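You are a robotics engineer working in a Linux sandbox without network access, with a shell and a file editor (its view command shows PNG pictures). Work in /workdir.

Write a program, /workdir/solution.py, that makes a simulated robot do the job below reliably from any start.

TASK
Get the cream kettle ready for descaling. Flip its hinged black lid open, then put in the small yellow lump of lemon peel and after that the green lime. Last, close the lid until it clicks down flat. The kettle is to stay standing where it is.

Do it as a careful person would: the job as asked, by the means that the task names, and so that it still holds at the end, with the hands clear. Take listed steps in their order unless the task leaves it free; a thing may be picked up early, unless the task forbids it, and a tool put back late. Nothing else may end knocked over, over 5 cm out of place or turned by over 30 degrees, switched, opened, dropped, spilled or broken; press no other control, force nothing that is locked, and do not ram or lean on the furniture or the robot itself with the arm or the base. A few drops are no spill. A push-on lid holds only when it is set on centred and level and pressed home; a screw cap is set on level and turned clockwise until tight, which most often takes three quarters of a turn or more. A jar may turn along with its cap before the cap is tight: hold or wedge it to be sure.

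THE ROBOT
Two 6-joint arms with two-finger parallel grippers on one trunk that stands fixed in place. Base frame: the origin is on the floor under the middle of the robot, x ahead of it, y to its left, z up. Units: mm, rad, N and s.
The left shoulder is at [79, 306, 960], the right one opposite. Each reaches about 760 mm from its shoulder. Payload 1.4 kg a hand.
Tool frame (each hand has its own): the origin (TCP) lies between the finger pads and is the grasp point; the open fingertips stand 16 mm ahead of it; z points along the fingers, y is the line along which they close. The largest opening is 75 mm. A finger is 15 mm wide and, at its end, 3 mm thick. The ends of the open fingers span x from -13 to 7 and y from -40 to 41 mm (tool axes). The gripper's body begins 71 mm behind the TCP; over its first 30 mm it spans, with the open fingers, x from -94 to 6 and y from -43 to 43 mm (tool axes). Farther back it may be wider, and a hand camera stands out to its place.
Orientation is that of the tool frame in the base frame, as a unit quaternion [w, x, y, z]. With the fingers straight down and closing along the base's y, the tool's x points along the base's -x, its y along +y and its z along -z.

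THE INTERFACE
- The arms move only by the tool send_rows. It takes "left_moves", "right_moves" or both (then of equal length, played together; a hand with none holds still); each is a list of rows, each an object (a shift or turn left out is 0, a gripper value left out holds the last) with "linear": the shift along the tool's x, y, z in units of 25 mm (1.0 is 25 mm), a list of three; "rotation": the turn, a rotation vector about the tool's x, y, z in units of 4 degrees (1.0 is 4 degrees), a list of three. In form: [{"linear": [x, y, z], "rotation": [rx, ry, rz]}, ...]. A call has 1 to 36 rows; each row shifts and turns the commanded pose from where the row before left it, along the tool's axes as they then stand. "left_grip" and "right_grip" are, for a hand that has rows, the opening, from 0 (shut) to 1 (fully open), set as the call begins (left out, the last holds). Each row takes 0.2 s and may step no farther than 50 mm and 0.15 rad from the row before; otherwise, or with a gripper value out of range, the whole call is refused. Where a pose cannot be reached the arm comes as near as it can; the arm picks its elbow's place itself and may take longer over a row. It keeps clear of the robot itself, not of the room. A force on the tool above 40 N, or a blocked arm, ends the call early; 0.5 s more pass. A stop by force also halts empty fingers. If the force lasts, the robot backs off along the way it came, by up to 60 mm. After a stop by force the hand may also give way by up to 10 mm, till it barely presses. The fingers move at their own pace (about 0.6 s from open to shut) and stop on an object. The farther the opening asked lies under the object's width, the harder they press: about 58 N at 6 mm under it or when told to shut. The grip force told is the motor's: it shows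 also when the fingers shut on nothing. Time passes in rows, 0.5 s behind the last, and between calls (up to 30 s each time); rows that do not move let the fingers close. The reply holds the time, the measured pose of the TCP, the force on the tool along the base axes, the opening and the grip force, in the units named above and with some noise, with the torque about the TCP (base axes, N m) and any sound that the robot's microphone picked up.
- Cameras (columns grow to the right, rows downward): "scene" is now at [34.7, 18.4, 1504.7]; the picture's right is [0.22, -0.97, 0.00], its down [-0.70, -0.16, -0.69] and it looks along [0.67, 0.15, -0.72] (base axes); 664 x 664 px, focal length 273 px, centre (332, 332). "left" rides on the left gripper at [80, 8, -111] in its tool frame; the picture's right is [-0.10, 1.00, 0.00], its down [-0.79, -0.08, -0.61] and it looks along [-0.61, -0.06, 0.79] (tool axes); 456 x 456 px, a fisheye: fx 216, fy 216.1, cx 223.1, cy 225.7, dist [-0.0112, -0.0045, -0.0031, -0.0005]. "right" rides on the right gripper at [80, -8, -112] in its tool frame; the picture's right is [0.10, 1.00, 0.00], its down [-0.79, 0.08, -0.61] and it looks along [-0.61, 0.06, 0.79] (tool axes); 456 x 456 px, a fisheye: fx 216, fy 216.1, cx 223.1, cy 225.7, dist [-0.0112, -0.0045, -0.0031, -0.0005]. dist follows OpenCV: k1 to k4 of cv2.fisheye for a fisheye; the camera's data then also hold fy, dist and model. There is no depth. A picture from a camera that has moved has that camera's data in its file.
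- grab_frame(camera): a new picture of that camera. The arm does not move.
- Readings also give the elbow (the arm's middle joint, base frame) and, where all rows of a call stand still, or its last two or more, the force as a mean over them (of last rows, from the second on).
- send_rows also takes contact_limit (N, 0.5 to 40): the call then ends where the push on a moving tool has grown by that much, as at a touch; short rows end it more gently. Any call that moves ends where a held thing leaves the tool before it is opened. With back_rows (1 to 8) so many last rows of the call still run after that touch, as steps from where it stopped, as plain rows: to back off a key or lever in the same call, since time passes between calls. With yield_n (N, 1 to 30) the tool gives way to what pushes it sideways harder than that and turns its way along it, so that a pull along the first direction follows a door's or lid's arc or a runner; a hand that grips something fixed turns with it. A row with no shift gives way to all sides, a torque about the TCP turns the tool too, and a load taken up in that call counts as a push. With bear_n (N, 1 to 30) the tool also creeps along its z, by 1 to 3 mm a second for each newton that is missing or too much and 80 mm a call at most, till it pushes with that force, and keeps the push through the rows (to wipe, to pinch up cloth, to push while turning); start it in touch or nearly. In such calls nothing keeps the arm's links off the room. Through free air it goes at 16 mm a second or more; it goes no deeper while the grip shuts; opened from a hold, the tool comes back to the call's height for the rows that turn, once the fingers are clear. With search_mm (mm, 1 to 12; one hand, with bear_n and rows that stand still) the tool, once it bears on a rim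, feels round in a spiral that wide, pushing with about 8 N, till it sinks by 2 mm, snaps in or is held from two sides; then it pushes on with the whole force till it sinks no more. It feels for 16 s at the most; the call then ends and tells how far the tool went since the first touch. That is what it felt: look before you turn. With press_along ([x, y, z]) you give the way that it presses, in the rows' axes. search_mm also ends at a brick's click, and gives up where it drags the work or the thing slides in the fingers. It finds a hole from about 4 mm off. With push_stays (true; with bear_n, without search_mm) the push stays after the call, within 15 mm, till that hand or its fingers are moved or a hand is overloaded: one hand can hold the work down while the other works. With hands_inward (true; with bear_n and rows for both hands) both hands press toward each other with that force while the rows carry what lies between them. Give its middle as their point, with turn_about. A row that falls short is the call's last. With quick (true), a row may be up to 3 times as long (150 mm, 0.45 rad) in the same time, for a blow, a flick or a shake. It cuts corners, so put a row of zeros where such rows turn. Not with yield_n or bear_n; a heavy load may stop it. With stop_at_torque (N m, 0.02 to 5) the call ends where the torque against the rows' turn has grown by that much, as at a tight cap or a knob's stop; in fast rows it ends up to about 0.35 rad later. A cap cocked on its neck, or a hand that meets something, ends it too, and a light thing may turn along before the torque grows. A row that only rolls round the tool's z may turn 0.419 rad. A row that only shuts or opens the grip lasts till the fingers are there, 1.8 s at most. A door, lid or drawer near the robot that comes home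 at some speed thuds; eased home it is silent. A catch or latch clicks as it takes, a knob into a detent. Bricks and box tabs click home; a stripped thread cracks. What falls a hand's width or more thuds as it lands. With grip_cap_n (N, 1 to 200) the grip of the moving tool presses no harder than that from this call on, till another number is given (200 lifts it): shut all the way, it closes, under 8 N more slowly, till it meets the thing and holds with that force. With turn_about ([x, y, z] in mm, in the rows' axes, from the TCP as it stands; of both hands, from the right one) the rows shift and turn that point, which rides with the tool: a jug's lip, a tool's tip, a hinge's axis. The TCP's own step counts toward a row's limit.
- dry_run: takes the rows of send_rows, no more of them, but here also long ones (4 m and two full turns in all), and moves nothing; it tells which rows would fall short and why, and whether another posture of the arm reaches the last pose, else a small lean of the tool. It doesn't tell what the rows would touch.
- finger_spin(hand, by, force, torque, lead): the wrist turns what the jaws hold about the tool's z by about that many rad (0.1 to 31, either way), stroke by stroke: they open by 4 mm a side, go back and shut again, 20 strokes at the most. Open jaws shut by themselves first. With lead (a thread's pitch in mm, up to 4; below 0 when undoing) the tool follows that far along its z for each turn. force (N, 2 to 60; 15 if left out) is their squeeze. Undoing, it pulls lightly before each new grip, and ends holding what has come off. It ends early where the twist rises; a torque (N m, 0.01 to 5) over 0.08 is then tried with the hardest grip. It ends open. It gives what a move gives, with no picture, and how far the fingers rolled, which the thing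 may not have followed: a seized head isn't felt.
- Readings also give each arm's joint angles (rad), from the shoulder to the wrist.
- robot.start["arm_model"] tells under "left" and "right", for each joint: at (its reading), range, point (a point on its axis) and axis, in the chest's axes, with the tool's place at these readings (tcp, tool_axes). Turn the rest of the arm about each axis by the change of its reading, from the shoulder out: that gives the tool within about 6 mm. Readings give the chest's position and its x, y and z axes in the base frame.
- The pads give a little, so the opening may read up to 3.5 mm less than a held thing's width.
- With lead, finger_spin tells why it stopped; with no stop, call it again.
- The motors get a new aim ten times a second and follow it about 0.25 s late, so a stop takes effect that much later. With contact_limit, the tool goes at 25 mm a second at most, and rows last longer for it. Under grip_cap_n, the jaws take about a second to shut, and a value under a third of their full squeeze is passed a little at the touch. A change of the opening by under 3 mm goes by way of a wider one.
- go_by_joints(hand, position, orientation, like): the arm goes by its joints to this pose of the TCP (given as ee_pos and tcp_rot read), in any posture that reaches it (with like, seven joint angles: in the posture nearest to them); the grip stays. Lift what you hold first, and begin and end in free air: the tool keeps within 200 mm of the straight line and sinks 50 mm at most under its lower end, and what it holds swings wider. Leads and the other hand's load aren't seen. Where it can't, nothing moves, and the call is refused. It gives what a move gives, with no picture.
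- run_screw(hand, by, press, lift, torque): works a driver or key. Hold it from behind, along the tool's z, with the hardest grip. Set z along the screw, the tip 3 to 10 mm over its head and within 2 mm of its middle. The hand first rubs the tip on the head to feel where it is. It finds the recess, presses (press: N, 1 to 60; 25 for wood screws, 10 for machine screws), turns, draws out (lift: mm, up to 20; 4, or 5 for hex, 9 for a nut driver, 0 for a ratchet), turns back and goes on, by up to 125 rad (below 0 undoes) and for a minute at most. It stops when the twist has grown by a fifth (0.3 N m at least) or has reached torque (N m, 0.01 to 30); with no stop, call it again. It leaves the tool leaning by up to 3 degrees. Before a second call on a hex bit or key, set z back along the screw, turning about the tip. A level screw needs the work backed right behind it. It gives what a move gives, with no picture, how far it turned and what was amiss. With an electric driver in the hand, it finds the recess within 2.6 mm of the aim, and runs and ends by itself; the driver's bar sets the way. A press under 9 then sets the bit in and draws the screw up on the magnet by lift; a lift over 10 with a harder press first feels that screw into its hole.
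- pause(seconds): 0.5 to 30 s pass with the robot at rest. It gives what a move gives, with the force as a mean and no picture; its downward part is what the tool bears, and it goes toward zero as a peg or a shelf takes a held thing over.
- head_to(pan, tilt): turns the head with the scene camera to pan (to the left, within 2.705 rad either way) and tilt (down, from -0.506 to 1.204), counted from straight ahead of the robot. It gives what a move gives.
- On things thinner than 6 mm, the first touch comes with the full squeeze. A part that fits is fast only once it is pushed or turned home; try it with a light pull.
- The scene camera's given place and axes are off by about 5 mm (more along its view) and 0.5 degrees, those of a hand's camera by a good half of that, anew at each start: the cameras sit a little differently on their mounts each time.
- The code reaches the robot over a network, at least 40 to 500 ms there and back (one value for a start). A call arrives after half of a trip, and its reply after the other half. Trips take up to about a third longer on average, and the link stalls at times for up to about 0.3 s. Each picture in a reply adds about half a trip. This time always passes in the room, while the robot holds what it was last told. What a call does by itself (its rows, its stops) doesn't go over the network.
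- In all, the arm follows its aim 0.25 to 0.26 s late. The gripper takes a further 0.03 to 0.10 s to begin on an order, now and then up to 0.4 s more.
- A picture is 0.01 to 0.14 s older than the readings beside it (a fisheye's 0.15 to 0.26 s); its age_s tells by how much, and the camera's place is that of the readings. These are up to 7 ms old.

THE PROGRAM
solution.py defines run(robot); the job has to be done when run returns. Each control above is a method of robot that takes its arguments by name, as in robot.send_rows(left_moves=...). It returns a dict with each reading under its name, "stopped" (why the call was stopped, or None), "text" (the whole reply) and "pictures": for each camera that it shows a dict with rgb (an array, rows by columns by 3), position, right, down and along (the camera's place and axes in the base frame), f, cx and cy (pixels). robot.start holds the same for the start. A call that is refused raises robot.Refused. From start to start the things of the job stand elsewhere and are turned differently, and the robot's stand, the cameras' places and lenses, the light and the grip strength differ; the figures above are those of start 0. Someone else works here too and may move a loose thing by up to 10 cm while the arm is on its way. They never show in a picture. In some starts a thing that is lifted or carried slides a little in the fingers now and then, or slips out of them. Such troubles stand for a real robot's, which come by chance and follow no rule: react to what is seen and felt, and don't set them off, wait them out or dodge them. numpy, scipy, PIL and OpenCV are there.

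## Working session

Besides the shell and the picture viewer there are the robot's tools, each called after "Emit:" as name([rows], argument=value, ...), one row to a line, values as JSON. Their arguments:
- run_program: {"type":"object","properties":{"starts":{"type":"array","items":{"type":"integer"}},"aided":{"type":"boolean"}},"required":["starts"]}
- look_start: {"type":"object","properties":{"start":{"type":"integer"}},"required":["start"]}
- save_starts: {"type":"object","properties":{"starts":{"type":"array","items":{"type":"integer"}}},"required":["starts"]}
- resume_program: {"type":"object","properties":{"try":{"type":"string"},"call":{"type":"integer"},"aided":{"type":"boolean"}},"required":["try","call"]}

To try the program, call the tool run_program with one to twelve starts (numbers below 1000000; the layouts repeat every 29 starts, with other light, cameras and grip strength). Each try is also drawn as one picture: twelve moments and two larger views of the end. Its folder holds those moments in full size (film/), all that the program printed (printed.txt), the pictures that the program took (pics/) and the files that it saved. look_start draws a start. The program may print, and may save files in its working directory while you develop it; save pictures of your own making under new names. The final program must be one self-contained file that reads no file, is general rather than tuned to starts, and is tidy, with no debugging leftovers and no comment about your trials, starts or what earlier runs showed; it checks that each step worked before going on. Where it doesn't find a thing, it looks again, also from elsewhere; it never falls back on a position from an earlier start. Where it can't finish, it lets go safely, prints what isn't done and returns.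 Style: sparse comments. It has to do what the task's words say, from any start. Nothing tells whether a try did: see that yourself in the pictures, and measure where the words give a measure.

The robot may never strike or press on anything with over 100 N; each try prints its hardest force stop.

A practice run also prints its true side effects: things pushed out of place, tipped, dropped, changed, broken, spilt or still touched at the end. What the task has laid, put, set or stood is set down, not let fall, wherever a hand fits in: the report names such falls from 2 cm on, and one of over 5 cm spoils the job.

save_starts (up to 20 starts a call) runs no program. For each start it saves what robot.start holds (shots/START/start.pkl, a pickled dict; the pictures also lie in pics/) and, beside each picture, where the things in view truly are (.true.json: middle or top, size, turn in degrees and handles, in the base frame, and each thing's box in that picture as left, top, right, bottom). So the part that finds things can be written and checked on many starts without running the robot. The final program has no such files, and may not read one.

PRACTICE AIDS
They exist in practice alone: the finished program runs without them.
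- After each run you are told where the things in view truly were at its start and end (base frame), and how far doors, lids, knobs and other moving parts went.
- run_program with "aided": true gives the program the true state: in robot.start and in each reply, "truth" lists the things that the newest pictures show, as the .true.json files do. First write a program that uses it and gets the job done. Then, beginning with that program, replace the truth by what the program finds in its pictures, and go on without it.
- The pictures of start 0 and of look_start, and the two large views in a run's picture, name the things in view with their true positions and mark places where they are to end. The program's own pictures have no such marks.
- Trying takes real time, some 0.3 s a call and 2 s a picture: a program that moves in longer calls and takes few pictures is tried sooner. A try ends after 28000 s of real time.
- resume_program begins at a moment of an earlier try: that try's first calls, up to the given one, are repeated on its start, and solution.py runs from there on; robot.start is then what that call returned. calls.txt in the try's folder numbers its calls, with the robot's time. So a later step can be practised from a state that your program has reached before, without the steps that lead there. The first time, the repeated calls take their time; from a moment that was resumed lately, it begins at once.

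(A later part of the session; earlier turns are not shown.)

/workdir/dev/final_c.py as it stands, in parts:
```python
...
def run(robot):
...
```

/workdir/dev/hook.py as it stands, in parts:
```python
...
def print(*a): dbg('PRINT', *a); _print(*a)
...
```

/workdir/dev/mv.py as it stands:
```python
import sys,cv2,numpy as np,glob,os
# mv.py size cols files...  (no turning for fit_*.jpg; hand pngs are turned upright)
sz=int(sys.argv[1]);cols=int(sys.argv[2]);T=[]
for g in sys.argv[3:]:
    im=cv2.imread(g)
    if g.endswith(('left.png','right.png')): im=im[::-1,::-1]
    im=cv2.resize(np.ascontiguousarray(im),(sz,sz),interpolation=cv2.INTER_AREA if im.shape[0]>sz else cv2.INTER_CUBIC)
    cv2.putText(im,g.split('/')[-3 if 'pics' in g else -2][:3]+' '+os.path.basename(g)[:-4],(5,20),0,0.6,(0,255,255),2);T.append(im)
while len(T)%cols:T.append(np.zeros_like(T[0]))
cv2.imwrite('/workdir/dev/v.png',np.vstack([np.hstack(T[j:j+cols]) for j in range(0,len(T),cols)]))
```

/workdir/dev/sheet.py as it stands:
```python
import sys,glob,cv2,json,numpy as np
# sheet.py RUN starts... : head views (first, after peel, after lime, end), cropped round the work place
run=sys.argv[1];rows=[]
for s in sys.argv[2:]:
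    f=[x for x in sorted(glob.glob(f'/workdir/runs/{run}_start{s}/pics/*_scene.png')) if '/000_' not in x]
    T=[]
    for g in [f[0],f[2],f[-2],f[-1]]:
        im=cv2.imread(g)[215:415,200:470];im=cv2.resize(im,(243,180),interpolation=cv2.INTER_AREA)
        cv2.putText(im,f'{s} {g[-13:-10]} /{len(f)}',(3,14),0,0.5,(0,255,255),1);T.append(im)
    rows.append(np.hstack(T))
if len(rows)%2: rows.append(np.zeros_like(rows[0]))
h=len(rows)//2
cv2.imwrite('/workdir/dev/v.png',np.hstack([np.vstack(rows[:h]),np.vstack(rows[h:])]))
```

```bash
cd /workdir; python3 dev/sheet.py 043 366 395 424 356 385 348 349 350 351 352 353 354
```

```text
(no output)
```

View /workdir/dev/v.png

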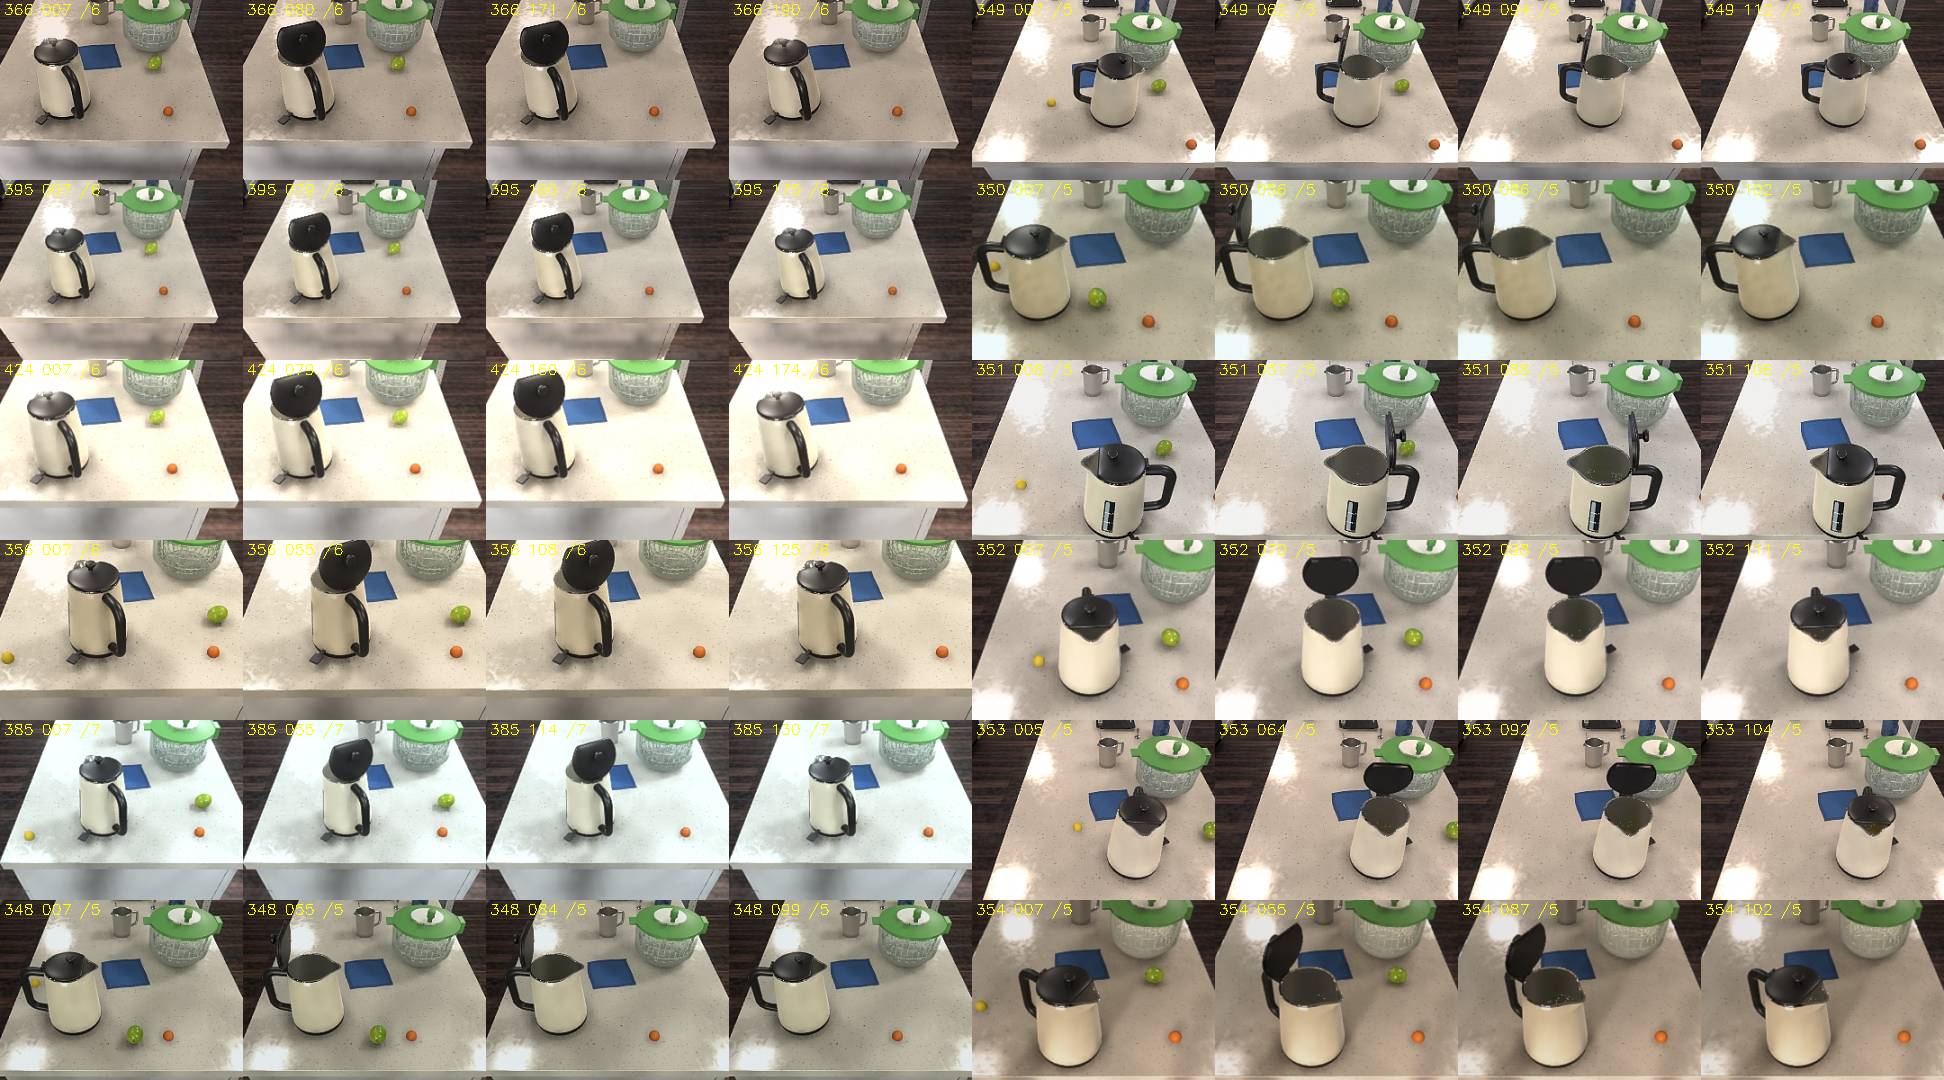

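```bash
cd /workdir; python3 - <<'E'
import glob,subprocess
fs=[]
for s in (366,395,424):
    P=sorted(glob.glob(f'runs/043_start{s}/pics/*.png'))
    sc=[i for i,f in enumerate(P) if f.endswith('scene.png')]
    fs+=[P[sc[3]-1],P[sc[5]-1]]
print(fs)
subprocess.run(['python3','dev/mv.py','300','6']+fs)
E
```

```text
['runs/043_start366/pics/071_left.png', 'runs/043_start366/pics/163_left.png', 'runs/043_start395/pics/068_left.png', 'runs/043_start395/pics/152_left.png', 'runs/043_start424/pics/070_left.png', 'runs/043_start424/pics/152_left.png']
```

View /workdir/dev/v.png

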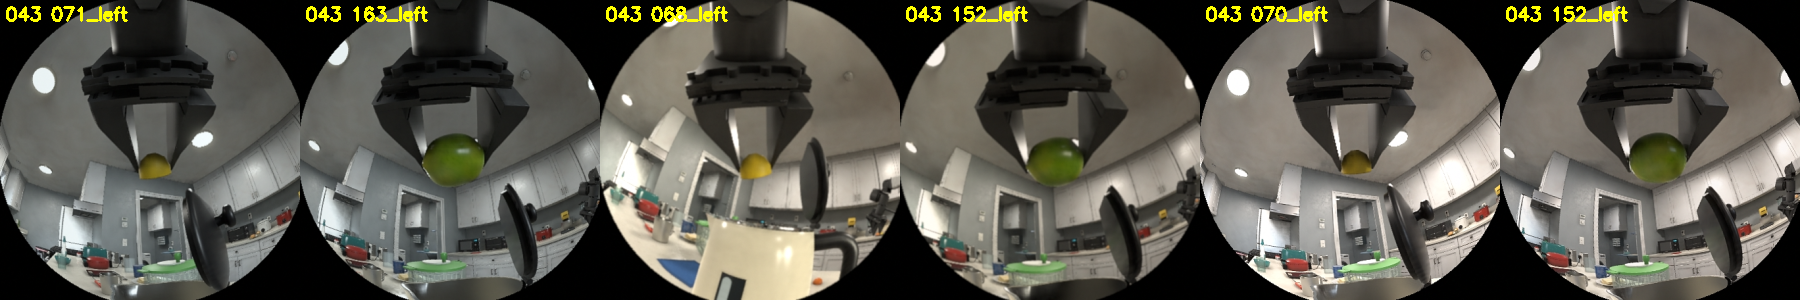

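Emit:
run_program(starts=[355,357,358,359,361,362,363,364,365,367,368,369], aided=false)

```text
start 355: the program ran to its end; ended at 178 s after 82 calls; force stops 0; side effects: none; picture: runs/044_start355/film.png
truly, at the start (base frame, mm): kettle lid middle [579.0, -47.0, 1113.0], turned to -0.0 degrees (shut 0.0, open 82.0); lemon peel middle [677.0, 252.0, 925.0], turned -126.0 degrees; kettle middle [558.0, -66.0, 1012.0], turned -136.0 degrees; lime middle [678.0, -276.0, 937.0], turned 124.0 degrees; carrot end middle [560.0, -264.0, 925.0], turned 0.0 degrees; kettle switch middle [474.0, -14.0, 936.0], turned to -0.0 degrees (shut 0.0, open 14.0); top snack drawer middle [685.0, 115.0, 746.0], slid to 0.0 (shut 0.0, open 475.0)
truly, at the end (base frame, mm): kettle lid middle [577.0, -50.0, 1113.0], turned to -0.0 degrees (shut 0.0, open 82.0); kettle middle [556.0, -68.0, 1012.0], turned -139.0 degrees; carrot end middle [560.0, -264.0, 925.0], turned 0.0 degrees
truly, parts that move: kettle lid turns from 0 (shut) to 82 (open) degrees: -0 at the start, -0 to 82 on the way, -0 at the end; kettle switch turns from 0 (shut) to 14 (open) degrees: -0 at the start, -0 to -0 on the way, 0 at the end; top snack drawer slides from 0 (shut) to 475 (open) mm: 0 at the start, 0 to 0 on the way, 0 at the end; salad spinner crank turns from 0 (shut) to 360 (open) degrees: 0 at the start, 0 to 0 on the way, 0 at the end; salad spinner lid turns from 0 (shut) to 100 (open) degrees: -0 at the start, -0 to -0 on the way, -0 at the end; spinner basket turns from 0 (shut) to 360 (open) degrees: 0 at the start, 0 to 0 on the way, 0 at the end
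Done: the lemon peel and the lime are in the kettle, and its lid is shut.

start 357: the program ran to its end; ended at 172 s after 80 calls; force stops 0; side effects: none; picture: runs/044_start357/film.png
truly, at the start (base frame, mm): kettle lid middle [445.0, 98.0, 1113.0], turned to -0.0 degrees (shut 0.0, open 82.0); lemon peel middle [549.0, 301.0, 925.0], turned 74.0 degrees; kettle middle [433.0, 123.0, 1012.0], turned 117.0 degrees; lime middle [554.0, -195.0, 937.0], turned -93.0 degrees; kettle switch middle [507.0, 189.0, 936.0], turned to -0.0 degrees (shut 0.0, open 14.0); carrot end middle [351.0, -270.0, 925.0], turned 0.0 degrees; top snack drawer middle [535.0, 165.0, 746.0], slid to 0.0 (shut 0.0, open 475.0)
truly, at the end (base frame, mm): kettle lid middle [445.0, 98.0, 1113.0], turned to -0.0 degrees (shut 0.0, open 82.0); kettle middle [432.0, 123.0, 1012.0], turned 117.0 degrees; carrot end middle [351.0, -270.0, 925.0], turned 0.0 degrees
truly, parts that move: kettle lid turns from 0 (shut) to 82 (open) degrees: -0 at the start, -0 to 82 on the way, -0 at the end; kettle switch turns from 0 (shut) to 14 (open) degrees: -0 at the start, -0 to -0 on the way, 0 at the end; top snack drawer slides from 0 (shut) to 475 (open) mm: 0 at the start, 0 to 0 on the way, 0 at the end; salad spinner crank turns from 0 (shut) to 360 (open) degrees: 0 at the start, 0 to 0 on the way, 0 at the end; spinner basket turns from 0 (shut) to 360 (open) degrees: 0 at the start, 0 to 0 on the way, 0 at the end; salad spinner lid turns from 0 (shut) to 100 (open) degrees: -0 at the start, -0 to -0 on the way, -0 at the end
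Done: the lemon peel and the lime are in the kettle, and its lid is shut.

start 358: the program ran to its end; ended at 181 s after 78 calls; force stops 0; side effects: none; picture: runs/044_start358/film.png
truly, at the start (base frame, mm): kettle lid middle [580.0, -42.0, 1113.0], turned to -0.0 degrees (shut 0.0, open 82.0); lemon peel middle [610.0, 156.0, 925.0], turned -36.0 degrees; kettle middle [552.0, -35.0, 1012.0], turned 167.0 degrees; lime middle [756.0, -221.0, 937.0], turned 82.0 degrees; kettle switch middle [552.0, 65.0, 936.0], turned to -0.0 degrees (shut 0.0, open 14.0); top snack drawer middle [685.0, 115.0, 746.0], slid to 0.0 (shut 0.0, open 475.0)
truly, at the end (base frame, mm): kettle lid middle [579.0, -41.0, 1113.0], turned to -0.0 degrees (shut 0.0, open 82.0); lemon peel middle [636.0, -58.0, 953.0], turned -38.0 degrees; kettle middle [552.0, -35.0, 1012.0], turned 167.0 degrees; carrot end middle [560.0, -357.0, 925.0], turned 0.0 degrees
truly, parts that move: kettle lid turns from 0 (shut) to 82 (open) degrees: -0 at the start, -0 to 82 on the way, -0 at the end; kettle switch turns from 0 (shut) to 14 (open) degrees: -0 at the start, -0 to -0 on the way, 0 at the end; top snack drawer slides from 0 (shut) to 475 (open) mm: 0 at the start, 0 to 0 on the way, 0 at the end; salad spinner crank turns from 0 (shut) to 360 (open) degrees: 0 at the start, 0 to 0 on the way, 0 at the end; salad spinner lid turns from 0 (shut) to 100 (open) degrees: -0 at the start, -0 to -0 on the way, -0 at the end; spinner basket turns from 0 (shut) to 360 (open) degrees: 0 at the start, 0 to 0 on the way, 0 at the end; middle snack drawer slides from 0 (shut) to 475 (open) mm: 0 at the start, 0 to 0 on the way, 0 at the end
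Done: the lemon peel and the lime are in the kettle, and its lid is shut.

start 359: the program ran to its end; ended at 197 s after 82 calls; force stops 0; side effects: none; picture: runs/044_start359/film.png
truly, at the start (base frame, mm): kettle lid middle [620.0, 64.0, 1113.0], turned to -0.0 degrees (shut 0.0, open 82.0); lemon peel middle [573.0, 249.0, 925.0], turned -82.0 degrees; kettle middle [595.0, 77.0, 1012.0], turned 154.0 degrees; lime middle [650.0, -202.0, 937.0], turned 26.0 degrees; carrot end middle [560.0, -191.0, 925.0], turned 0.0 degrees; kettle switch middle [615.0, 174.0, 936.0], turned to -0.0 degrees (shut 0.0, open 14.0); top snack drawer middle [685.0, 115.0, 746.0], slid to 0.0 (shut 0.0, open 475.0)
truly, at the end (base frame, mm): kettle lid middle [620.0, 64.0, 1113.0], turned to -0.0 degrees (shut 0.0, open 82.0); lemon peel middle [672.0, 33.0, 953.0], turned -97.0 degrees; kettle middle [595.0, 77.0, 1012.0], turned 154.0 degrees; carrot end middle [560.0, -191.0, 925.0], turned 0.0 degrees
truly, parts that move: kettle lid turns from 0 (shut) to 82 (open) degrees: -0 at the start, -0 to 82 on the way, -0 at the end; kettle switch turns from 0 (shut) to 14 (open) degrees: -0 at the start, -0 to -0 on the way, 0 at the end; top snack drawer slides from 0 (shut) to 475 (open) mm: 0 at the start, 0 to 0 on the way, 0 at the end; salad spinner crank turns from 0 (shut) to 360 (open) degrees: 0 at the start, 0 to 0 on the way, 0 at the end; spinner basket turns from 0 (shut) to 360 (open) degrees: 0 at the start, 0 to 0 on the way, 0 at the end; salad spinner lid turns from 0 (shut) to 100 (open) degrees: -0 at the start, -0 to -0 on the way, -0 at the end
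Done: the lemon peel and the lime are in the kettle, and its lid is shut.

start 361: the program ran to its end; ended at 181 s after 78 calls; force stops 0; side effects: none; picture: runs/044_start361/film.png
truly, at the start (base frame, mm): kettle lid middle [546.0, 49.0, 1113.0], turned to -0.0 degrees (shut 0.0, open 82.0); lemon peel middle [589.0, 190.0, 925.0], turned 68.0 degrees; kettle middle [518.0, 44.0, 1012.0], turned -170.0 degrees; lime middle [446.0, -148.0, 937.0], turned 11.0 degrees; carrot end middle [406.0, -270.0, 925.0], turned 0.0 degrees; kettle switch middle [477.0, 135.0, 936.0], turned to -0.0 degrees (shut 0.0, open 14.0); top snack drawer middle [585.0, 165.0, 746.0], slid to 0.0 (shut 0.0, open 475.0)
truly, at the end (base frame, mm): kettle lid middle [544.0, 48.0, 1113.0], turned to -0.0 degrees (shut 0.0, open 82.0); kettle middle [517.0, 44.0, 1012.0], turned -171.0 degrees; carrot end middle [406.0, -270.0, 925.0], turned 0.0 degrees; kettle switch middle [478.0, 136.0, 936.0], turned to 0.0 degrees (shut 0.0, open 14.0)
truly, parts that move: kettle lid turns from 0 (shut) to 82 (open) degrees: -0 at the start, -0 to 81.9 on the way, -0 at the end; kettle switch turns from 0 (shut) to 14 (open) degrees: -0 at the start, -0 to -0 on the way, 0 at the end; top snack drawer slides from 0 (shut) to 475 (open) mm: 0 at the start, 0 to 0 on the way, 0 at the end; salad spinner crank turns from 0 (shut) to 360 (open) degrees: 0 at the start, 0 to 0 on the way, 0 at the end; salad spinner lid turns from 0 (shut) to 100 (open) degrees: -0 at the start, -0 to -0 on the way, -0 at the end; spinner basket turns from 0 (shut) to 360 (open) degrees: 0 at the start, 0 to 0 on the way, 0 at the end; middle snack drawer slides from 0 (shut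) to 475 (open) mm: 0 at the start, 0 to 0 on the way, 0 at the end
Done: the lemon peel and the lime are in the kettle, and its lid is shut.

start 362: the program ran to its end; ended at 168 s after 81 calls; force stops 0; side effects: none; picture: runs/044_start362/film.png
truly, at the start (base frame, mm): kettle lid middle [434.0, 79.0, 1113.0], turned to -0.0 degrees (shut 0.0, open 82.0); lemon peel middle [378.0, 228.0, 925.0], turned -115.0 degrees; kettle middle [435.0, 51.0, 1012.0], turned -86.0 degrees; lime middle [530.0, -216.0, 937.0], turned -164.0 degrees; kettle switch middle [341.0, 20.0, 936.0], turned to -0.0 degrees (shut 0.0, open 14.0); carrot end middle [410.0, -209.0, 925.0], turned 0.0 degrees; top snack drawer middle [535.0, 115.0, 746.0], slid to 0.0 (shut 0.0, open 475.0)
truly, at the end (base frame, mm): kettle lid middle [434.0, 79.0, 1113.0], turned to -0.0 degrees (shut 0.0, open 82.0); lemon peel middle [475.0, 44.0, 953.0], turned -134.0 degrees; kettle middle [435.0, 51.0, 1012.0], turned -86.0 degrees; carrot end middle [410.0, -209.0, 925.0], turned 0.0 degrees
truly, parts that move: kettle lid turns from 0 (shut) to 82 (open) degrees: -0 at the start, -0 to 82 on the way, -0 at the end; kettle switch turns from 0 (shut) to 14 (open) degrees: -0 at the start, -0 to -0 on the way, 0 at the end; top snack drawer slides from 0 (shut) to 475 (open) mm: 0 at the start, 0 to 0 on the way, 0 at the end; salad spinner crank turns from 0 (shut) to 360 (open) degrees: 0 at the start, 0 to 0 on the way, 0 at the end; spinner basket turns from 0 (shut) to 360 (open) degrees: 0 at the start, 0 to 0 on the way, 0 at the end; salad spinner lid turns from 0 (shut) to 100 (open) degrees: -0 at the start, -0 to -0 on the way, -0 at the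 end
Done: the lemon peel and the lime are in the kettle, and its lid is shut.

start 363: the program ran to its end; ended at 182 s after 84 calls; force stops 0; side effects: none; picture: runs/044_start363/film.png
truly, at the start (base frame, mm): kettle lid middle [619.0, -78.0, 1113.0], turned to -0.0 degrees (shut 0.0, open 82.0); lemon peel middle [629.0, 256.0, 925.0], turned 170.0 degrees; kettle middle [595.0, -92.0, 1012.0], turned -149.0 degrees; lime middle [754.0, -339.0, 937.0], turned -71.0 degrees; carrot end middle [610.0, -328.0, 925.0], turned 0.0 degrees; kettle switch middle [525.0, -22.0, 936.0], turned to -0.0 degrees (shut 0.0, open 14.0); top snack drawer middle [735.0, 65.0, 746.0], slid to 0.0 (shut 0.0, open 475.0)
truly, at the end (base frame, mm): kettle lid middle [619.0, -79.0, 1113.0], turned to -0.0 degrees (shut 0.0, open 82.0); kettle middle [595.0, -93.0, 1012.0], turned -149.0 degrees; carrot end middle [610.0, -328.0, 925.0], turned 0.0 degrees
truly, parts that move: kettle lid turns from 0 (shut) to 82 (open) degrees: -0 at the start, -0 to 81.9 on the way, -0 at the end; kettle switch turns from 0 (shut) to 14 (open) degrees: -0 at the start, -0 to -0 on the way, 0 at the end; top snack drawer slides from 0 (shut) to 475 (open) mm: 0 at the start, 0 to 0 on the way, 0 at the end; salad spinner crank turns from 0 (shut) to 360 (open) degrees: 0 at the start, 0 to 0 on the way, 0 at the end; salad spinner lid turns from 0 (shut) to 100 (open) degrees: -0 at the start, -0 to -0 on the way, -0 at the end; spinner basket turns from 0 (shut) to 360 (open) degrees: 0 at the start, 0 to 0 on the way, 0 at the end
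Done: the lemon peel and the lime are in the kettle, and its lid is shut.

start 364: the program ran to its end; ended at 175 s after 82 calls; force stops 0; side effects: none; picture: runs/044_start364/film.png
truly, at the start (base frame, mm): kettle lid middle [464.0, -14.0, 1113.0], turned to -0.0 degrees (shut 0.0, open 82.0); lemon peel middle [485.0, 130.0, 925.0], turned -94.0 degrees; kettle middle [492.0, -18.0, 1012.0], turned -7.0 degrees; lime middle [569.0, -155.0, 937.0], turned 156.0 degrees; carrot end middle [510.0, -269.0, 925.0], turned 0.0 degrees; kettle switch middle [505.0, -116.0, 936.0], turned to -0.0 degrees (shut 0.0, open 14.0); top snack drawer middle [635.0, 65.0, 746.0], slid to 0.0 (shut 0.0, open 475.0)
truly, at the end (base frame, mm): kettle lid middle [465.0, -14.0, 1113.0], turned to -0.0 degrees (shut 0.0, open 82.0); lemon peel middle [509.0, -46.0, 953.0], turned -79.0 degrees; kettle middle [492.0, -18.0, 1012.0], turned -7.0 degrees; carrot end middle [510.0, -269.0, 925.0], turned 0.0 degrees; kettle switch middle [505.0, -116.0, 936.0], turned to 0.0 degrees (shut 0.0, open 14.0)
truly, parts that move: kettle lid turns from 0 (shut) to 82 (open) degrees: -0 at the start, -0 to 82 on the way, -0 at the end; kettle switch turns from 0 (shut) to 14 (open) degrees: -0 at the start, -0 to -0 on the way, 0 at the end; top snack drawer slides from 0 (shut) to 475 (open) mm: 0 at the start, 0 to 0 on the way, 0 at the end; salad spinner crank turns from 0 (shut) to 360 (open) degrees: 0 at the start, 0 to 0 on the way, 0 at the end; spinner basket turns from 0 (shut) to 360 (open) degrees: 0 at the start, 0 to 0 on the way, 0 at the end; salad spinner lid turns from 0 (shut) to 100 (open) degrees: -0 at the start, -0 to -0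 on the way, -0 at the end
Done: the lemon peel and the lime are in the kettle, and its lid is shut.

start 365: the program ran to its end; ended at 181 s after 80 calls; force stops 0; side effects: none; picture: runs/044_start365/film.png
truly, at the start (base frame, mm): kettle lid middle [505.0, -152.0, 1113.0], turned to -0.0 degrees (shut 0.0, open 82.0); lemon peel middle [583.0, 158.0, 925.0], turned -145.0 degrees; kettle middle [478.0, -143.0, 1012.0], turned 161.0 degrees; lime middle [503.0, -325.0, 937.0], turned 129.0 degrees; carrot end middle [410.0, -404.0, 925.0], turned 0.0 degrees; kettle switch middle [487.0, -44.0, 936.0], turned to -0.0 degrees (shut 0.0, open 14.0); top snack drawer middle [535.0, 115.0, 746.0], slid to 0.0 (shut 0.0, open 475.0)
truly, at the end (base frame, mm): kettle lid middle [505.0, -152.0, 1113.0], turned to -0.0 degrees (shut 0.0, open 82.0); lemon peel middle [524.0, -200.0, 953.0], turned 180.0 degrees; kettle middle [478.0, -143.0, 1012.0], turned 161.0 degrees; carrot end middle [410.0, -404.0, 925.0], turned 0.0 degrees
truly, parts that move: kettle lid turns from 0 (shut) to 82 (open) degrees: -0 at the start, -0 to 82 on the way, -0 at the end; kettle switch turns from 0 (shut) to 14 (open) degrees: -0 at the start, -0 to -0 on the way, 0 at the end; top snack drawer slides from 0 (shut) to 475 (open) mm: 0 at the start, 0 to 0 on the way, 0 at the end; salad spinner crank turns from 0 (shut) to 360 (open) degrees: 0 at the start, 0 to 0 on the way, 0 at the end; salad spinner lid turns from 0 (shut) to 100 (open) degrees: -0 at the start, -0 to -0 on the way, -0 at the end; spinner basket turns from 0 (shut) to 360 (open) degrees: 0 at the start, 0 to 0 on the way, 0 at the end; middle snack drawer slides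 from 0 (shut) to 475 (open) mm: 0 at the start, 0 to 0 on the way, 0 at the end
Done: the lemon peel and the lime are in the kettle, and its lid is shut.

start 367: the program ran to its end; ended at 187 s after 77 calls; force stops 0; side effects: none; picture: runs/044_start367/film.png
truly, at the start (base frame, mm): kettle lid middle [506.0, -4.0, 1113.0], turned to -0.0 degrees (shut 0.0, open 82.0); lemon peel middle [427.0, 230.0, 925.0], turned -110.0 degrees; kettle middle [479.0, 5.0, 1012.0], turned 163.0 degrees; lime middle [612.0, -195.0, 937.0], turned -105.0 degrees; carrot end middle [460.0, -248.0, 925.0], turned 0.0 degrees; kettle switch middle [484.0, 105.0, 936.0], turned to -0.0 degrees (shut 0.0, open 14.0); top snack drawer middle [585.0, 115.0, 746.0], slid to 0.0 (shut 0.0, open 475.0)
truly, at the end (base frame, mm): kettle lid middle [506.0, -4.0, 1113.0], turned to -0.0 degrees (shut 0.0, open 82.0); lemon peel middle [507.0, -60.0, 953.0], turned -111.0 degrees; kettle middle [479.0, 5.0, 1012.0], turned 163.0 degrees; carrot end middle [460.0, -248.0, 925.0], turned 0.0 degrees
truly, parts that move: kettle lid turns from 0 (shut) to 82 (open) degrees: -0 at the start, -0 to 82 on the way, -0 at the end; kettle switch turns from 0 (shut) to 14 (open) degrees: -0 at the start, -0 to -0 on the way, 0 at the end; top snack drawer slides from 0 (shut) to 475 (open) mm: 0 at the start, 0 to 0 on the way, 0 at the end; salad spinner crank turns from 0 (shut) to 360 (open) degrees: 0 at the start, 0 to 0 on the way, 0 at the end; salad spinner lid turns from 0 (shut) to 100 (open) degrees: -0 at the start, -0 to -0 on the way, -0 at the end; spinner basket turns from 0 (shut) to 360 (open) degrees: 0 at the start, 0 to 0 on the way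, 0 at the end
Done: the lemon peel and the lime are in the kettle, and its lid is shut.

start 368: the program ran to its end; ended at 177 s after 83 calls; force stops 0; side effects: none; picture: runs/044_start368/film.png
truly, at the start (base frame, mm): kettle lid middle [489.0, -11.0, 1113.0], turned to -0.0 degrees (shut 0.0, open 82.0); lemon peel middle [476.0, 255.0, 925.0], turned -53.0 degrees; kettle middle [478.0, 15.0, 1012.0], turned 114.0 degrees; lime middle [659.0, -301.0, 937.0], turned -112.0 degrees; carrot end middle [460.0, -279.0, 925.0], turned 0.0 degrees; kettle switch middle [556.0, 76.0, 936.0], turned to -0.0 degrees (shut 0.0, open 14.0); top snack drawer middle [585.0, 65.0, 746.0], slid to 0.0 (shut 0.0, open 475.0)
truly, at the end (base frame, mm): kettle lid middle [489.0, -11.0, 1113.0], turned to -0.0 degrees (shut 0.0, open 82.0); kettle middle [478.0, 15.0, 1012.0], turned 114.0 degrees; carrot end middle [460.0, -279.0, 925.0], turned 0.0 degrees
truly, parts that move: kettle lid turns from 0 (shut) to 82 (open) degrees: -0 at the start, -0 to 82 on the way, -0 at the end; kettle switch turns from 0 (shut) to 14 (open) degrees: -0 at the start, -0 to -0 on the way, 0 at the end; top snack drawer slides from 0 (shut) to 475 (open) mm: 0 at the start, 0 to 0 on the way, 0 at the end; salad spinner crank turns from 0 (shut) to 360 (open) degrees: 0 at the start, 0 to 0 on the way, 0 at the end; spinner basket turns from 0 (shut) to 360 (open) degrees: 0 at the start, 0 to 0 on the way, 0 at the end; salad spinner lid turns from 0 (shut) to 100 (open) degrees: -0 at the start, -0 to -0 on the way, -0 at the end
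Done: the lemon peel and the lime are in the kettle, and its lid is shut.

start 369: the program ran to its end; ended at 208 s after 97 calls; force stops 0; side effects: none; picture: runs/044_start369/film.png
truly, at the start (base frame, mm): kettle lid middle [444.0, 52.0, 1113.0], turned to -0.0 degrees (shut 0.0, open 82.0); lemon peel middle [654.0, 176.0, 925.0], turned 146.0 degrees; kettle middle [469.0, 39.0, 1012.0], turned -26.0 degrees; lime middle [657.0, -236.0, 937.0], turned -27.0 degrees; carrot end middle [460.0, -201.0, 925.0], turned 0.0 degrees; kettle switch middle [449.0, -58.0, 936.0], turned to -0.0 degrees (shut 0.0, open 14.0); top snack drawer middle [585.0, 115.0, 746.0], slid to 0.0 (shut 0.0, open 475.0)
truly, at the end (base frame, mm): kettle lid middle [445.0, 52.0, 1113.0], turned to -0.0 degrees (shut 0.0, open 82.0); kettle middle [470.0, 39.0, 1012.0], turned -25.0 degrees; carrot end middle [460.0, -201.0, 925.0], turned 0.0 degrees
truly, parts that move: kettle lid turns from 0 (shut) to 82 (open) degrees: -0 at the start, -0 to 82 on the way, -0 at the end; kettle switch turns from 0 (shut) to 14 (open) degrees: -0 at the start, -0 to -0 on the way, 0 at the end; top snack drawer slides from 0 (shut) to 475 (open) mm: 0 at the start, 0 to 0 on the way, 0 at the end; salad spinner crank turns from 0 (shut) to 360 (open) degrees: 0 at the start, 0 to 0 on the way, 0 at the end; salad spinner lid turns from 0 (shut) to 100 (open) degrees: -0 at the start, -0 to -0 on the way, -0 at the end; middle snack drawer slides from 0 (shut) to 475 (open) mm: 0 at the start, 0 to 0 on the way, 0 at the end; spinner basket turns from 0 (shut) to 360 (open) degrees: 0 at the start, 0 to 0 on the way, 0 at the end
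Trouble: the lid isn't down flat
Done: the lemon peel and the lime are in the kettle, and its lid is shut.
```

```bash
cd /workdir; python3 dev/sheet.py 044 355 357 358 359 361 362 363 364 365 367 368 369
```

```text
(no output)
```

View /workdir/dev/v.png

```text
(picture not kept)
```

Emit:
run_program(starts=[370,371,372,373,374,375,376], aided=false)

```text
start 370: the program ran to its end; ended at 189 s after 91 calls; force stops 0; side effects: none; picture: runs/045_start370/film.png
truly, at the start (base frame, mm): kettle lid middle [599.0, -80.0, 1113.0], turned to -0.0 degrees (shut 0.0, open 82.0); lemon peel middle [598.0, 137.0, 925.0], turned -141.0 degrees; kettle middle [627.0, -81.0, 1012.0], turned -2.0 degrees; lime middle [724.0, -229.0, 937.0], turned 11.0 degrees; carrot end middle [610.0, -375.0, 925.0], turned 0.0 degrees; kettle switch middle [648.0, -178.0, 936.0], turned to -0.0 degrees (shut 0.0, open 14.0); top snack drawer middle [735.0, -35.0, 746.0], slid to 0.0 (shut 0.0, open 475.0)
truly, at the end (base frame, mm): kettle lid middle [600.0, -79.0, 1113.0], turned to -0.0 degrees (shut 0.0, open 82.0); lemon peel middle [646.0, -105.0, 946.0], turned -112.0 degrees; kettle middle [628.0, -81.0, 1012.0], turned -2.0 degrees; carrot end middle [610.0, -375.0, 925.0], turned 0.0 degrees
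truly, parts that move: kettle lid turns from 0 (shut) to 82 (open) degrees: -0 at the start, -0 to 82 on the way, -0 at the end; kettle switch turns from 0 (shut) to 14 (open) degrees: -0 at the start, -0 to -0 on the way, 0 at the end; top snack drawer slides from 0 (shut) to 475 (open) mm: 0 at the start, 0 to 0 on the way, 0 at the end; spinner basket turns from 0 (shut) to 360 (open) degrees: 0 at the start, 0 to 0 on the way, 0 at the end; salad spinner crank turns from 0 (shut) to 360 (open) degrees: 0 at the start, 0 to 0 on the way, 0 at the end; salad spinner lid turns from 0 (shut) to 100 (open) degrees: -0 at the start, -0 to -0 on the way, -0 at the end
Done: the lemon peel and the lime are in the kettle, and its lid is shut.

start 371: the program ran to its end; ended at 199 s after 89 calls; force stops 0; side effects: none; picture: runs/045_start371/film.png
truly, at the start (base frame, mm): kettle lid middle [573.0, 75.0, 1113.0], turned to -0.0 degrees (shut 0.0, open 82.0); lemon peel middle [610.0, 190.0, 925.0], turned -178.0 degrees; kettle middle [573.0, 47.0, 1012.0], turned -88.0 degrees; lime middle [754.0, -273.0, 937.0], turned -36.0 degrees; carrot end middle [558.0, -270.0, 925.0], turned 0.0 degrees; kettle switch middle [477.0, 20.0, 936.0], turned to -0.0 degrees (shut 0.0, open 14.0); top snack drawer middle [735.0, 165.0, 746.0], slid to 0.0 (shut 0.0, open 475.0)
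truly, at the end (base frame, mm): kettle lid middle [573.0, 74.0, 1113.0], turned to -0.0 degrees (shut 0.0, open 82.0); kettle middle [573.0, 46.0, 1012.0], turned -88.0 degrees; carrot end middle [558.0, -270.0, 925.0], turned 0.0 degrees
truly, parts that move: kettle lid turns from 0 (shut) to 82 (open) degrees: -0 at the start, -0 to 82 on the way, -0 at the end; kettle switch turns from 0 (shut) to 14 (open) degrees: -0 at the start, -0 to -0 on the way, 0 at the end; top snack drawer slides from 0 (shut) to 475 (open) mm: 0 at the start, 0 to 0 on the way, 0 at the end; salad spinner crank turns from 0 (shut) to 360 (open) degrees: 0 at the start, 0 to 0 on the way, 0 at the end; salad spinner lid turns from 0 (shut) to 100 (open) degrees: -0 at the start, -0 to -0 on the way, -0 at the end; spinner basket turns from 0 (shut) to 360 (open) degrees: 0 at the start, 0 to 0 on the way, 0 at the end
Done: the lemon peel and the lime are in the kettle, and its lid is shut.

start 372: the program ran to its end; ended at 182 s after 90 calls; force stops 0; side effects: none; picture: runs/045_start372/film.png
truly, at the start (base frame, mm): kettle lid middle [471.0, -13.0, 1113.0], turned to -0.0 degrees (shut 0.0, open 82.0); lemon peel middle [682.0, 334.0, 925.0], turned 2.0 degrees; kettle middle [499.0, -12.0, 1012.0], turned 3.0 degrees; lime middle [607.0, -150.0, 937.0], turned 170.0 degrees; carrot end middle [460.0, -201.0, 925.0], turned 0.0 degrees; kettle switch middle [529.0, -107.0, 936.0], turned to -0.0 degrees (shut 0.0, open 14.0); top snack drawer middle [585.0, 315.0, 746.0], slid to 0.0 (shut 0.0, open 475.0)
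truly, at the end (base frame, mm): kettle lid middle [471.0, -13.0, 1113.0], turned to -0.0 degrees (shut 0.0, open 82.0); lemon peel middle [520.0, -28.0, 953.0], turned -25.0 degrees; kettle middle [499.0, -12.0, 1012.0], turned 3.0 degrees; carrot end middle [460.0, -201.0, 925.0], turned 0.0 degrees
truly, parts that move: kettle lid turns from 0 (shut) to 82 (open) degrees: -0 at the start, -0 to 82 on the way, -0 at the end; kettle switch turns from 0 (shut) to 14 (open) degrees: -0 at the start, -0 to -0 on the way, 0 at the end; top snack drawer slides from 0 (shut) to 475 (open) mm: 0 at the start, 0 to 0 on the way, 0 at the end; salad spinner crank turns from 0 (shut) to 360 (open) degrees: 0 at the start, 0 to 0 on the way, 0 at the end; salad spinner lid turns from 0 (shut) to 100 (open) degrees: -0 at the start, -0 to -0 on the way, -0 at the end; spinner basket turns from 0 (shut) to 360 (open) degrees: 0 at the start, 0 to 0 on the way, 0 at the end
Done: the lemon peel and the lime are in the kettle, and its lid is shut.

start 373: the program ran to its end; ended at 219 s after 95 calls; force stops 0; side effects: none; picture: runs/045_start373/film.png
truly, at the start (base frame, mm): kettle lid middle [490.0, -58.0, 1113.0], turned to -0.0 degrees (shut 0.0, open 82.0); lemon peel middle [691.0, 54.0, 925.0], turned -11.0 degrees; kettle middle [474.0, -34.0, 1012.0], turned 126.0 degrees; lime middle [538.0, -390.0, 937.0], turned -143.0 degrees; carrot end middle [460.0, -420.0, 925.0], turned 0.0 degrees; kettle switch middle [538.0, 41.0, 936.0], turned to -0.0 degrees (shut 0.0, open 14.0); top snack drawer middle [585.0, 65.0, 746.0], slid to 0.0 (shut 0.0, open 475.0)
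truly, at the end (base frame, mm): kettle lid middle [489.0, -57.0, 1113.0], turned to -0.0 degrees (shut 0.0, open 82.0); lemon peel middle [547.0, -63.0, 953.0], turned -17.0 degrees; kettle middle [473.0, -34.0, 1012.0], turned 126.0 degrees; carrot end middle [460.0, -420.0, 925.0], turned 0.0 degrees
truly, parts that move: kettle lid turns from 0 (shut) to 82 (open) degrees: -0 at the start, -0 to 82 on the way, -0 at the end; kettle switch turns from 0 (shut) to 14 (open) degrees: -0 at the start, -0 to -0 on the way, 0 at the end; top snack drawer slides from 0 (shut) to 475 (open) mm: 0 at the start, 0 to 0 on the way, 0 at the end; salad spinner crank turns from 0 (shut) to 360 (open) degrees: 0 at the start, 0 to 0 on the way, 0 at the end; salad spinner lid turns from 0 (shut) to 100 (open) degrees: -0 at the start, -0 to -0 on the way, -0 at the end; spinner basket turns from 0 (shut) to 360 (open) degrees: 0 at the start, 0 to 0 on the way, 0 at the end; top utensil drawer slides from 0 (shut) to 475 (open) mm: 0 at the start, 0 to 0 on the way, 0 at the end; middle snack drawer slides from 0 (shut) to 475 (open) mm: 0 at the start, 0 to 0 on the way, 0 at the end
Done: the lemon peel and the lime are in the kettle, and its lid is shut.

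start 374: the program ran to its end; ended at 205 s after 82 calls; force stops 0; side effects: none; picture: runs/045_start374/film.png
truly, at the start (base frame, mm): kettle lid middle [445.0, 81.0, 1113.0], turned to -0.0 degrees (shut 0.0, open 82.0); lemon peel middle [657.0, 282.0, 925.0], turned -78.0 degrees; kettle middle [445.0, 53.0, 1012.0], turned -89.0 degrees; lime middle [642.0, -206.0, 937.0], turned 160.0 degrees; carrot end middle [460.0, -197.0, 925.0], turned 0.0 degrees; top snack drawer middle [585.0, 115.0, 746.0], slid to 0.0 (shut 0.0, open 475.0); kettle switch middle [349.0, 27.0, 936.0], turned to -0.0 degrees (shut 0.0, open 14.0)
truly, at the end (base frame, mm): kettle lid middle [445.0, 80.0, 1113.0], turned to -0.0 degrees (shut 0.0, open 82.0); lemon peel middle [472.0, 35.0, 953.0], turned -166.0 degrees; kettle middle [445.0, 52.0, 1012.0], turned -89.0 degrees; carrot end middle [460.0, -197.0, 925.0], turned 0.0 degrees
truly, parts that move: kettle lid turns from 0 (shut) to 82 (open) degrees: -0 at the start, -0 to 82 on the way, -0 at the end; top snack drawer slides from 0 (shut) to 475 (open) mm: 0 at the start, 0 to 0 on the way, 0 at the end; kettle switch turns from 0 (shut) to 14 (open) degrees: -0 at the start, -0 to -0 on the way, 0 at the end; spinner basket turns from 0 (shut) to 360 (open) degrees: 0 at the start, 0 to 0 on the way, 0 at the end; salad spinner crank turns from 0 (shut) to 360 (open) degrees: 0 at the start, 0 to 0 on the way, 0 at the end; salad spinner lid turns from 0 (shut) to 100 (open) degrees: -0 at the start, -0 to -0 on the way, -0 at the end
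Done: the lemon peel and the lime are in the kettle, and its lid is shut.

start 375: the program ran to its end; ended at 156 s after 83 calls; force stops 0; side effects: none; picture: runs/045_start375/film.png
truly, at the start (base frame, mm): kettle lid middle [555.0, 14.0, 1113.0], turned to -0.0 degrees (shut 0.0, open 82.0); lemon peel middle [728.0, 173.0, 925.0], turned 120.0 degrees; kettle middle [571.0, 37.0, 1012.0], turned 55.0 degrees; lime middle [566.0, -240.0, 937.0], turned 174.0 degrees; carrot end middle [412.0, -168.0, 925.0], turned -45.0 degrees; kettle switch middle [664.0, 0.0, 936.0], turned to -0.0 degrees (shut 0.0, open 14.0); salad spinner middle [728.0, -432.0, 991.0], turned 135.0 degrees
truly, at the end (base frame, mm): kettle lid middle [555.0, 14.0, 1113.0], turned to -0.0 degrees (shut 0.0, open 82.0); kettle middle [571.0, 37.0, 1012.0], turned 55.0 degrees; carrot end middle [412.0, -168.0, 925.0], turned -45.0 degrees; salad spinner crank middle [729.0, -418.0, 1085.0], turned to 0.0 degrees (shut 0.0, open 360.0); salad spinner middle [728.0, -432.0, 991.0], turned 135.0 degrees; salad spinner lid middle [737.0, -423.0, 1065.0], turned to -0.0 degrees (shut 0.0, open 100.0); spinner basket middle [735.0, -424.0, 976.0], turned to 0.0 degrees (shut 0.0, open 360.0)
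truly, parts that move: kettle lid turns from 0 (shut) to 82 (open) degrees: -0 at the start, -0 to 82 on the way, -0 at the end; kettle switch turns from 0 (shut) to 14 (open) degrees: -0 at the start, -0 to -0 on the way, 0 at the end; spinner basket turns from 0 (shut) to 360 (open) degrees: 0 at the start, 0 to 0 on the way, 0 at the end; salad spinner crank turns from 0 (shut) to 360 (open) degrees: 0 at the start, 0 to 0 on the way, 0 at the end; salad spinner lid turns from 0 (shut) to 100 (open) degrees: -0 at the start, -0 to -0 on the way, -0 at the end; top snack drawer slides from 0 (shut) to 475 (open) mm: 0 at the start, 0 to 0 on the way, 0 at the end
Done: the lemon peel and the lime are in the kettle, and its lid is shut.

start 376: the program ran to its end; ended at 189 s after 83 calls; force stops 0; side effects: none; picture: runs/045_start376/film.png
truly, at the start (base frame, mm): kettle lid middle [564.0, -48.0, 1113.0], turned to -0.0 degrees (shut 0.0, open 82.0); lemon peel middle [576.0, 241.0, 925.0], turned -131.0 degrees; kettle middle [566.0, -20.0, 1012.0], turned 86.0 degrees; lime middle [695.0, -249.0, 937.0], turned -128.0 degrees; carrot end middle [560.0, -290.0, 925.0], turned 0.0 degrees; top snack drawer middle [685.0, 215.0, 746.0], slid to 0.0 (shut 0.0, open 475.0); kettle switch middle [664.0, -2.0, 936.0], turned to -0.0 degrees (shut 0.0, open 14.0)
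truly, at the end (base frame, mm): kettle lid middle [564.0, -45.0, 1113.0], turned to -0.0 degrees (shut 0.0, open 82.0); kettle middle [566.0, -17.0, 1012.0], turned 88.0 degrees; carrot end middle [560.0, -290.0, 925.0], turned 0.0 degrees
truly, parts that move: kettle lid turns from 0 (shut) to 82 (open) degrees: -0 at the start, -0 to 82 on the way, -0 at the end; top snack drawer slides from 0 (shut) to 475 (open) mm: 0 at the start, 0 to 0 on the way, 0 at the end; kettle switch turns from 0 (shut) to 14 (open) degrees: -0 at the start, -0 to -0 on the way, 0 at the end; salad spinner crank turns from 0 (shut) to 360 (open) degrees: 0 at the start, 0 to 0 on the way, 0 at the end; salad spinner lid turns from 0 (shut) to 100 (open) degrees: -0 at the start, -0 to -0 on the way, -0 at the end; spinner basket turns from 0 (shut) to 360 (open) degrees: 0 at the start, 0 to 0 on the way, 0 at the end
Done: the lemon peel and the lime are in the kettle, and its lid is shut.
```

```bash
cd /workdir; cmp solution.py dev/final_c.py && cmp solution.py runs/045_start376/solution.py && echo "solution.py is the tested build"; grep -nE 'dbg|DEV|truth|open\(|pickle|imwrite|imread|^import|^from' solution.py; grep -h Trouble runs/04[345]_*/printed.txt | sort | uniq -c; grep -l '^Done' runs/04[345]_*/printed.txt | wc -l; python3 dev/sheet.py 045 370 371 372 373 374 375 376 376
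```

```text
solution.py is the tested build
2:import itertools
4:import cv2
5:import numpy as np
6:from scipy.spatial.transform import Rotation
82:    def is_open(self):
      1 Trouble: the lid isn't down flat
      1 Trouble: the lime is not where it was
31
```

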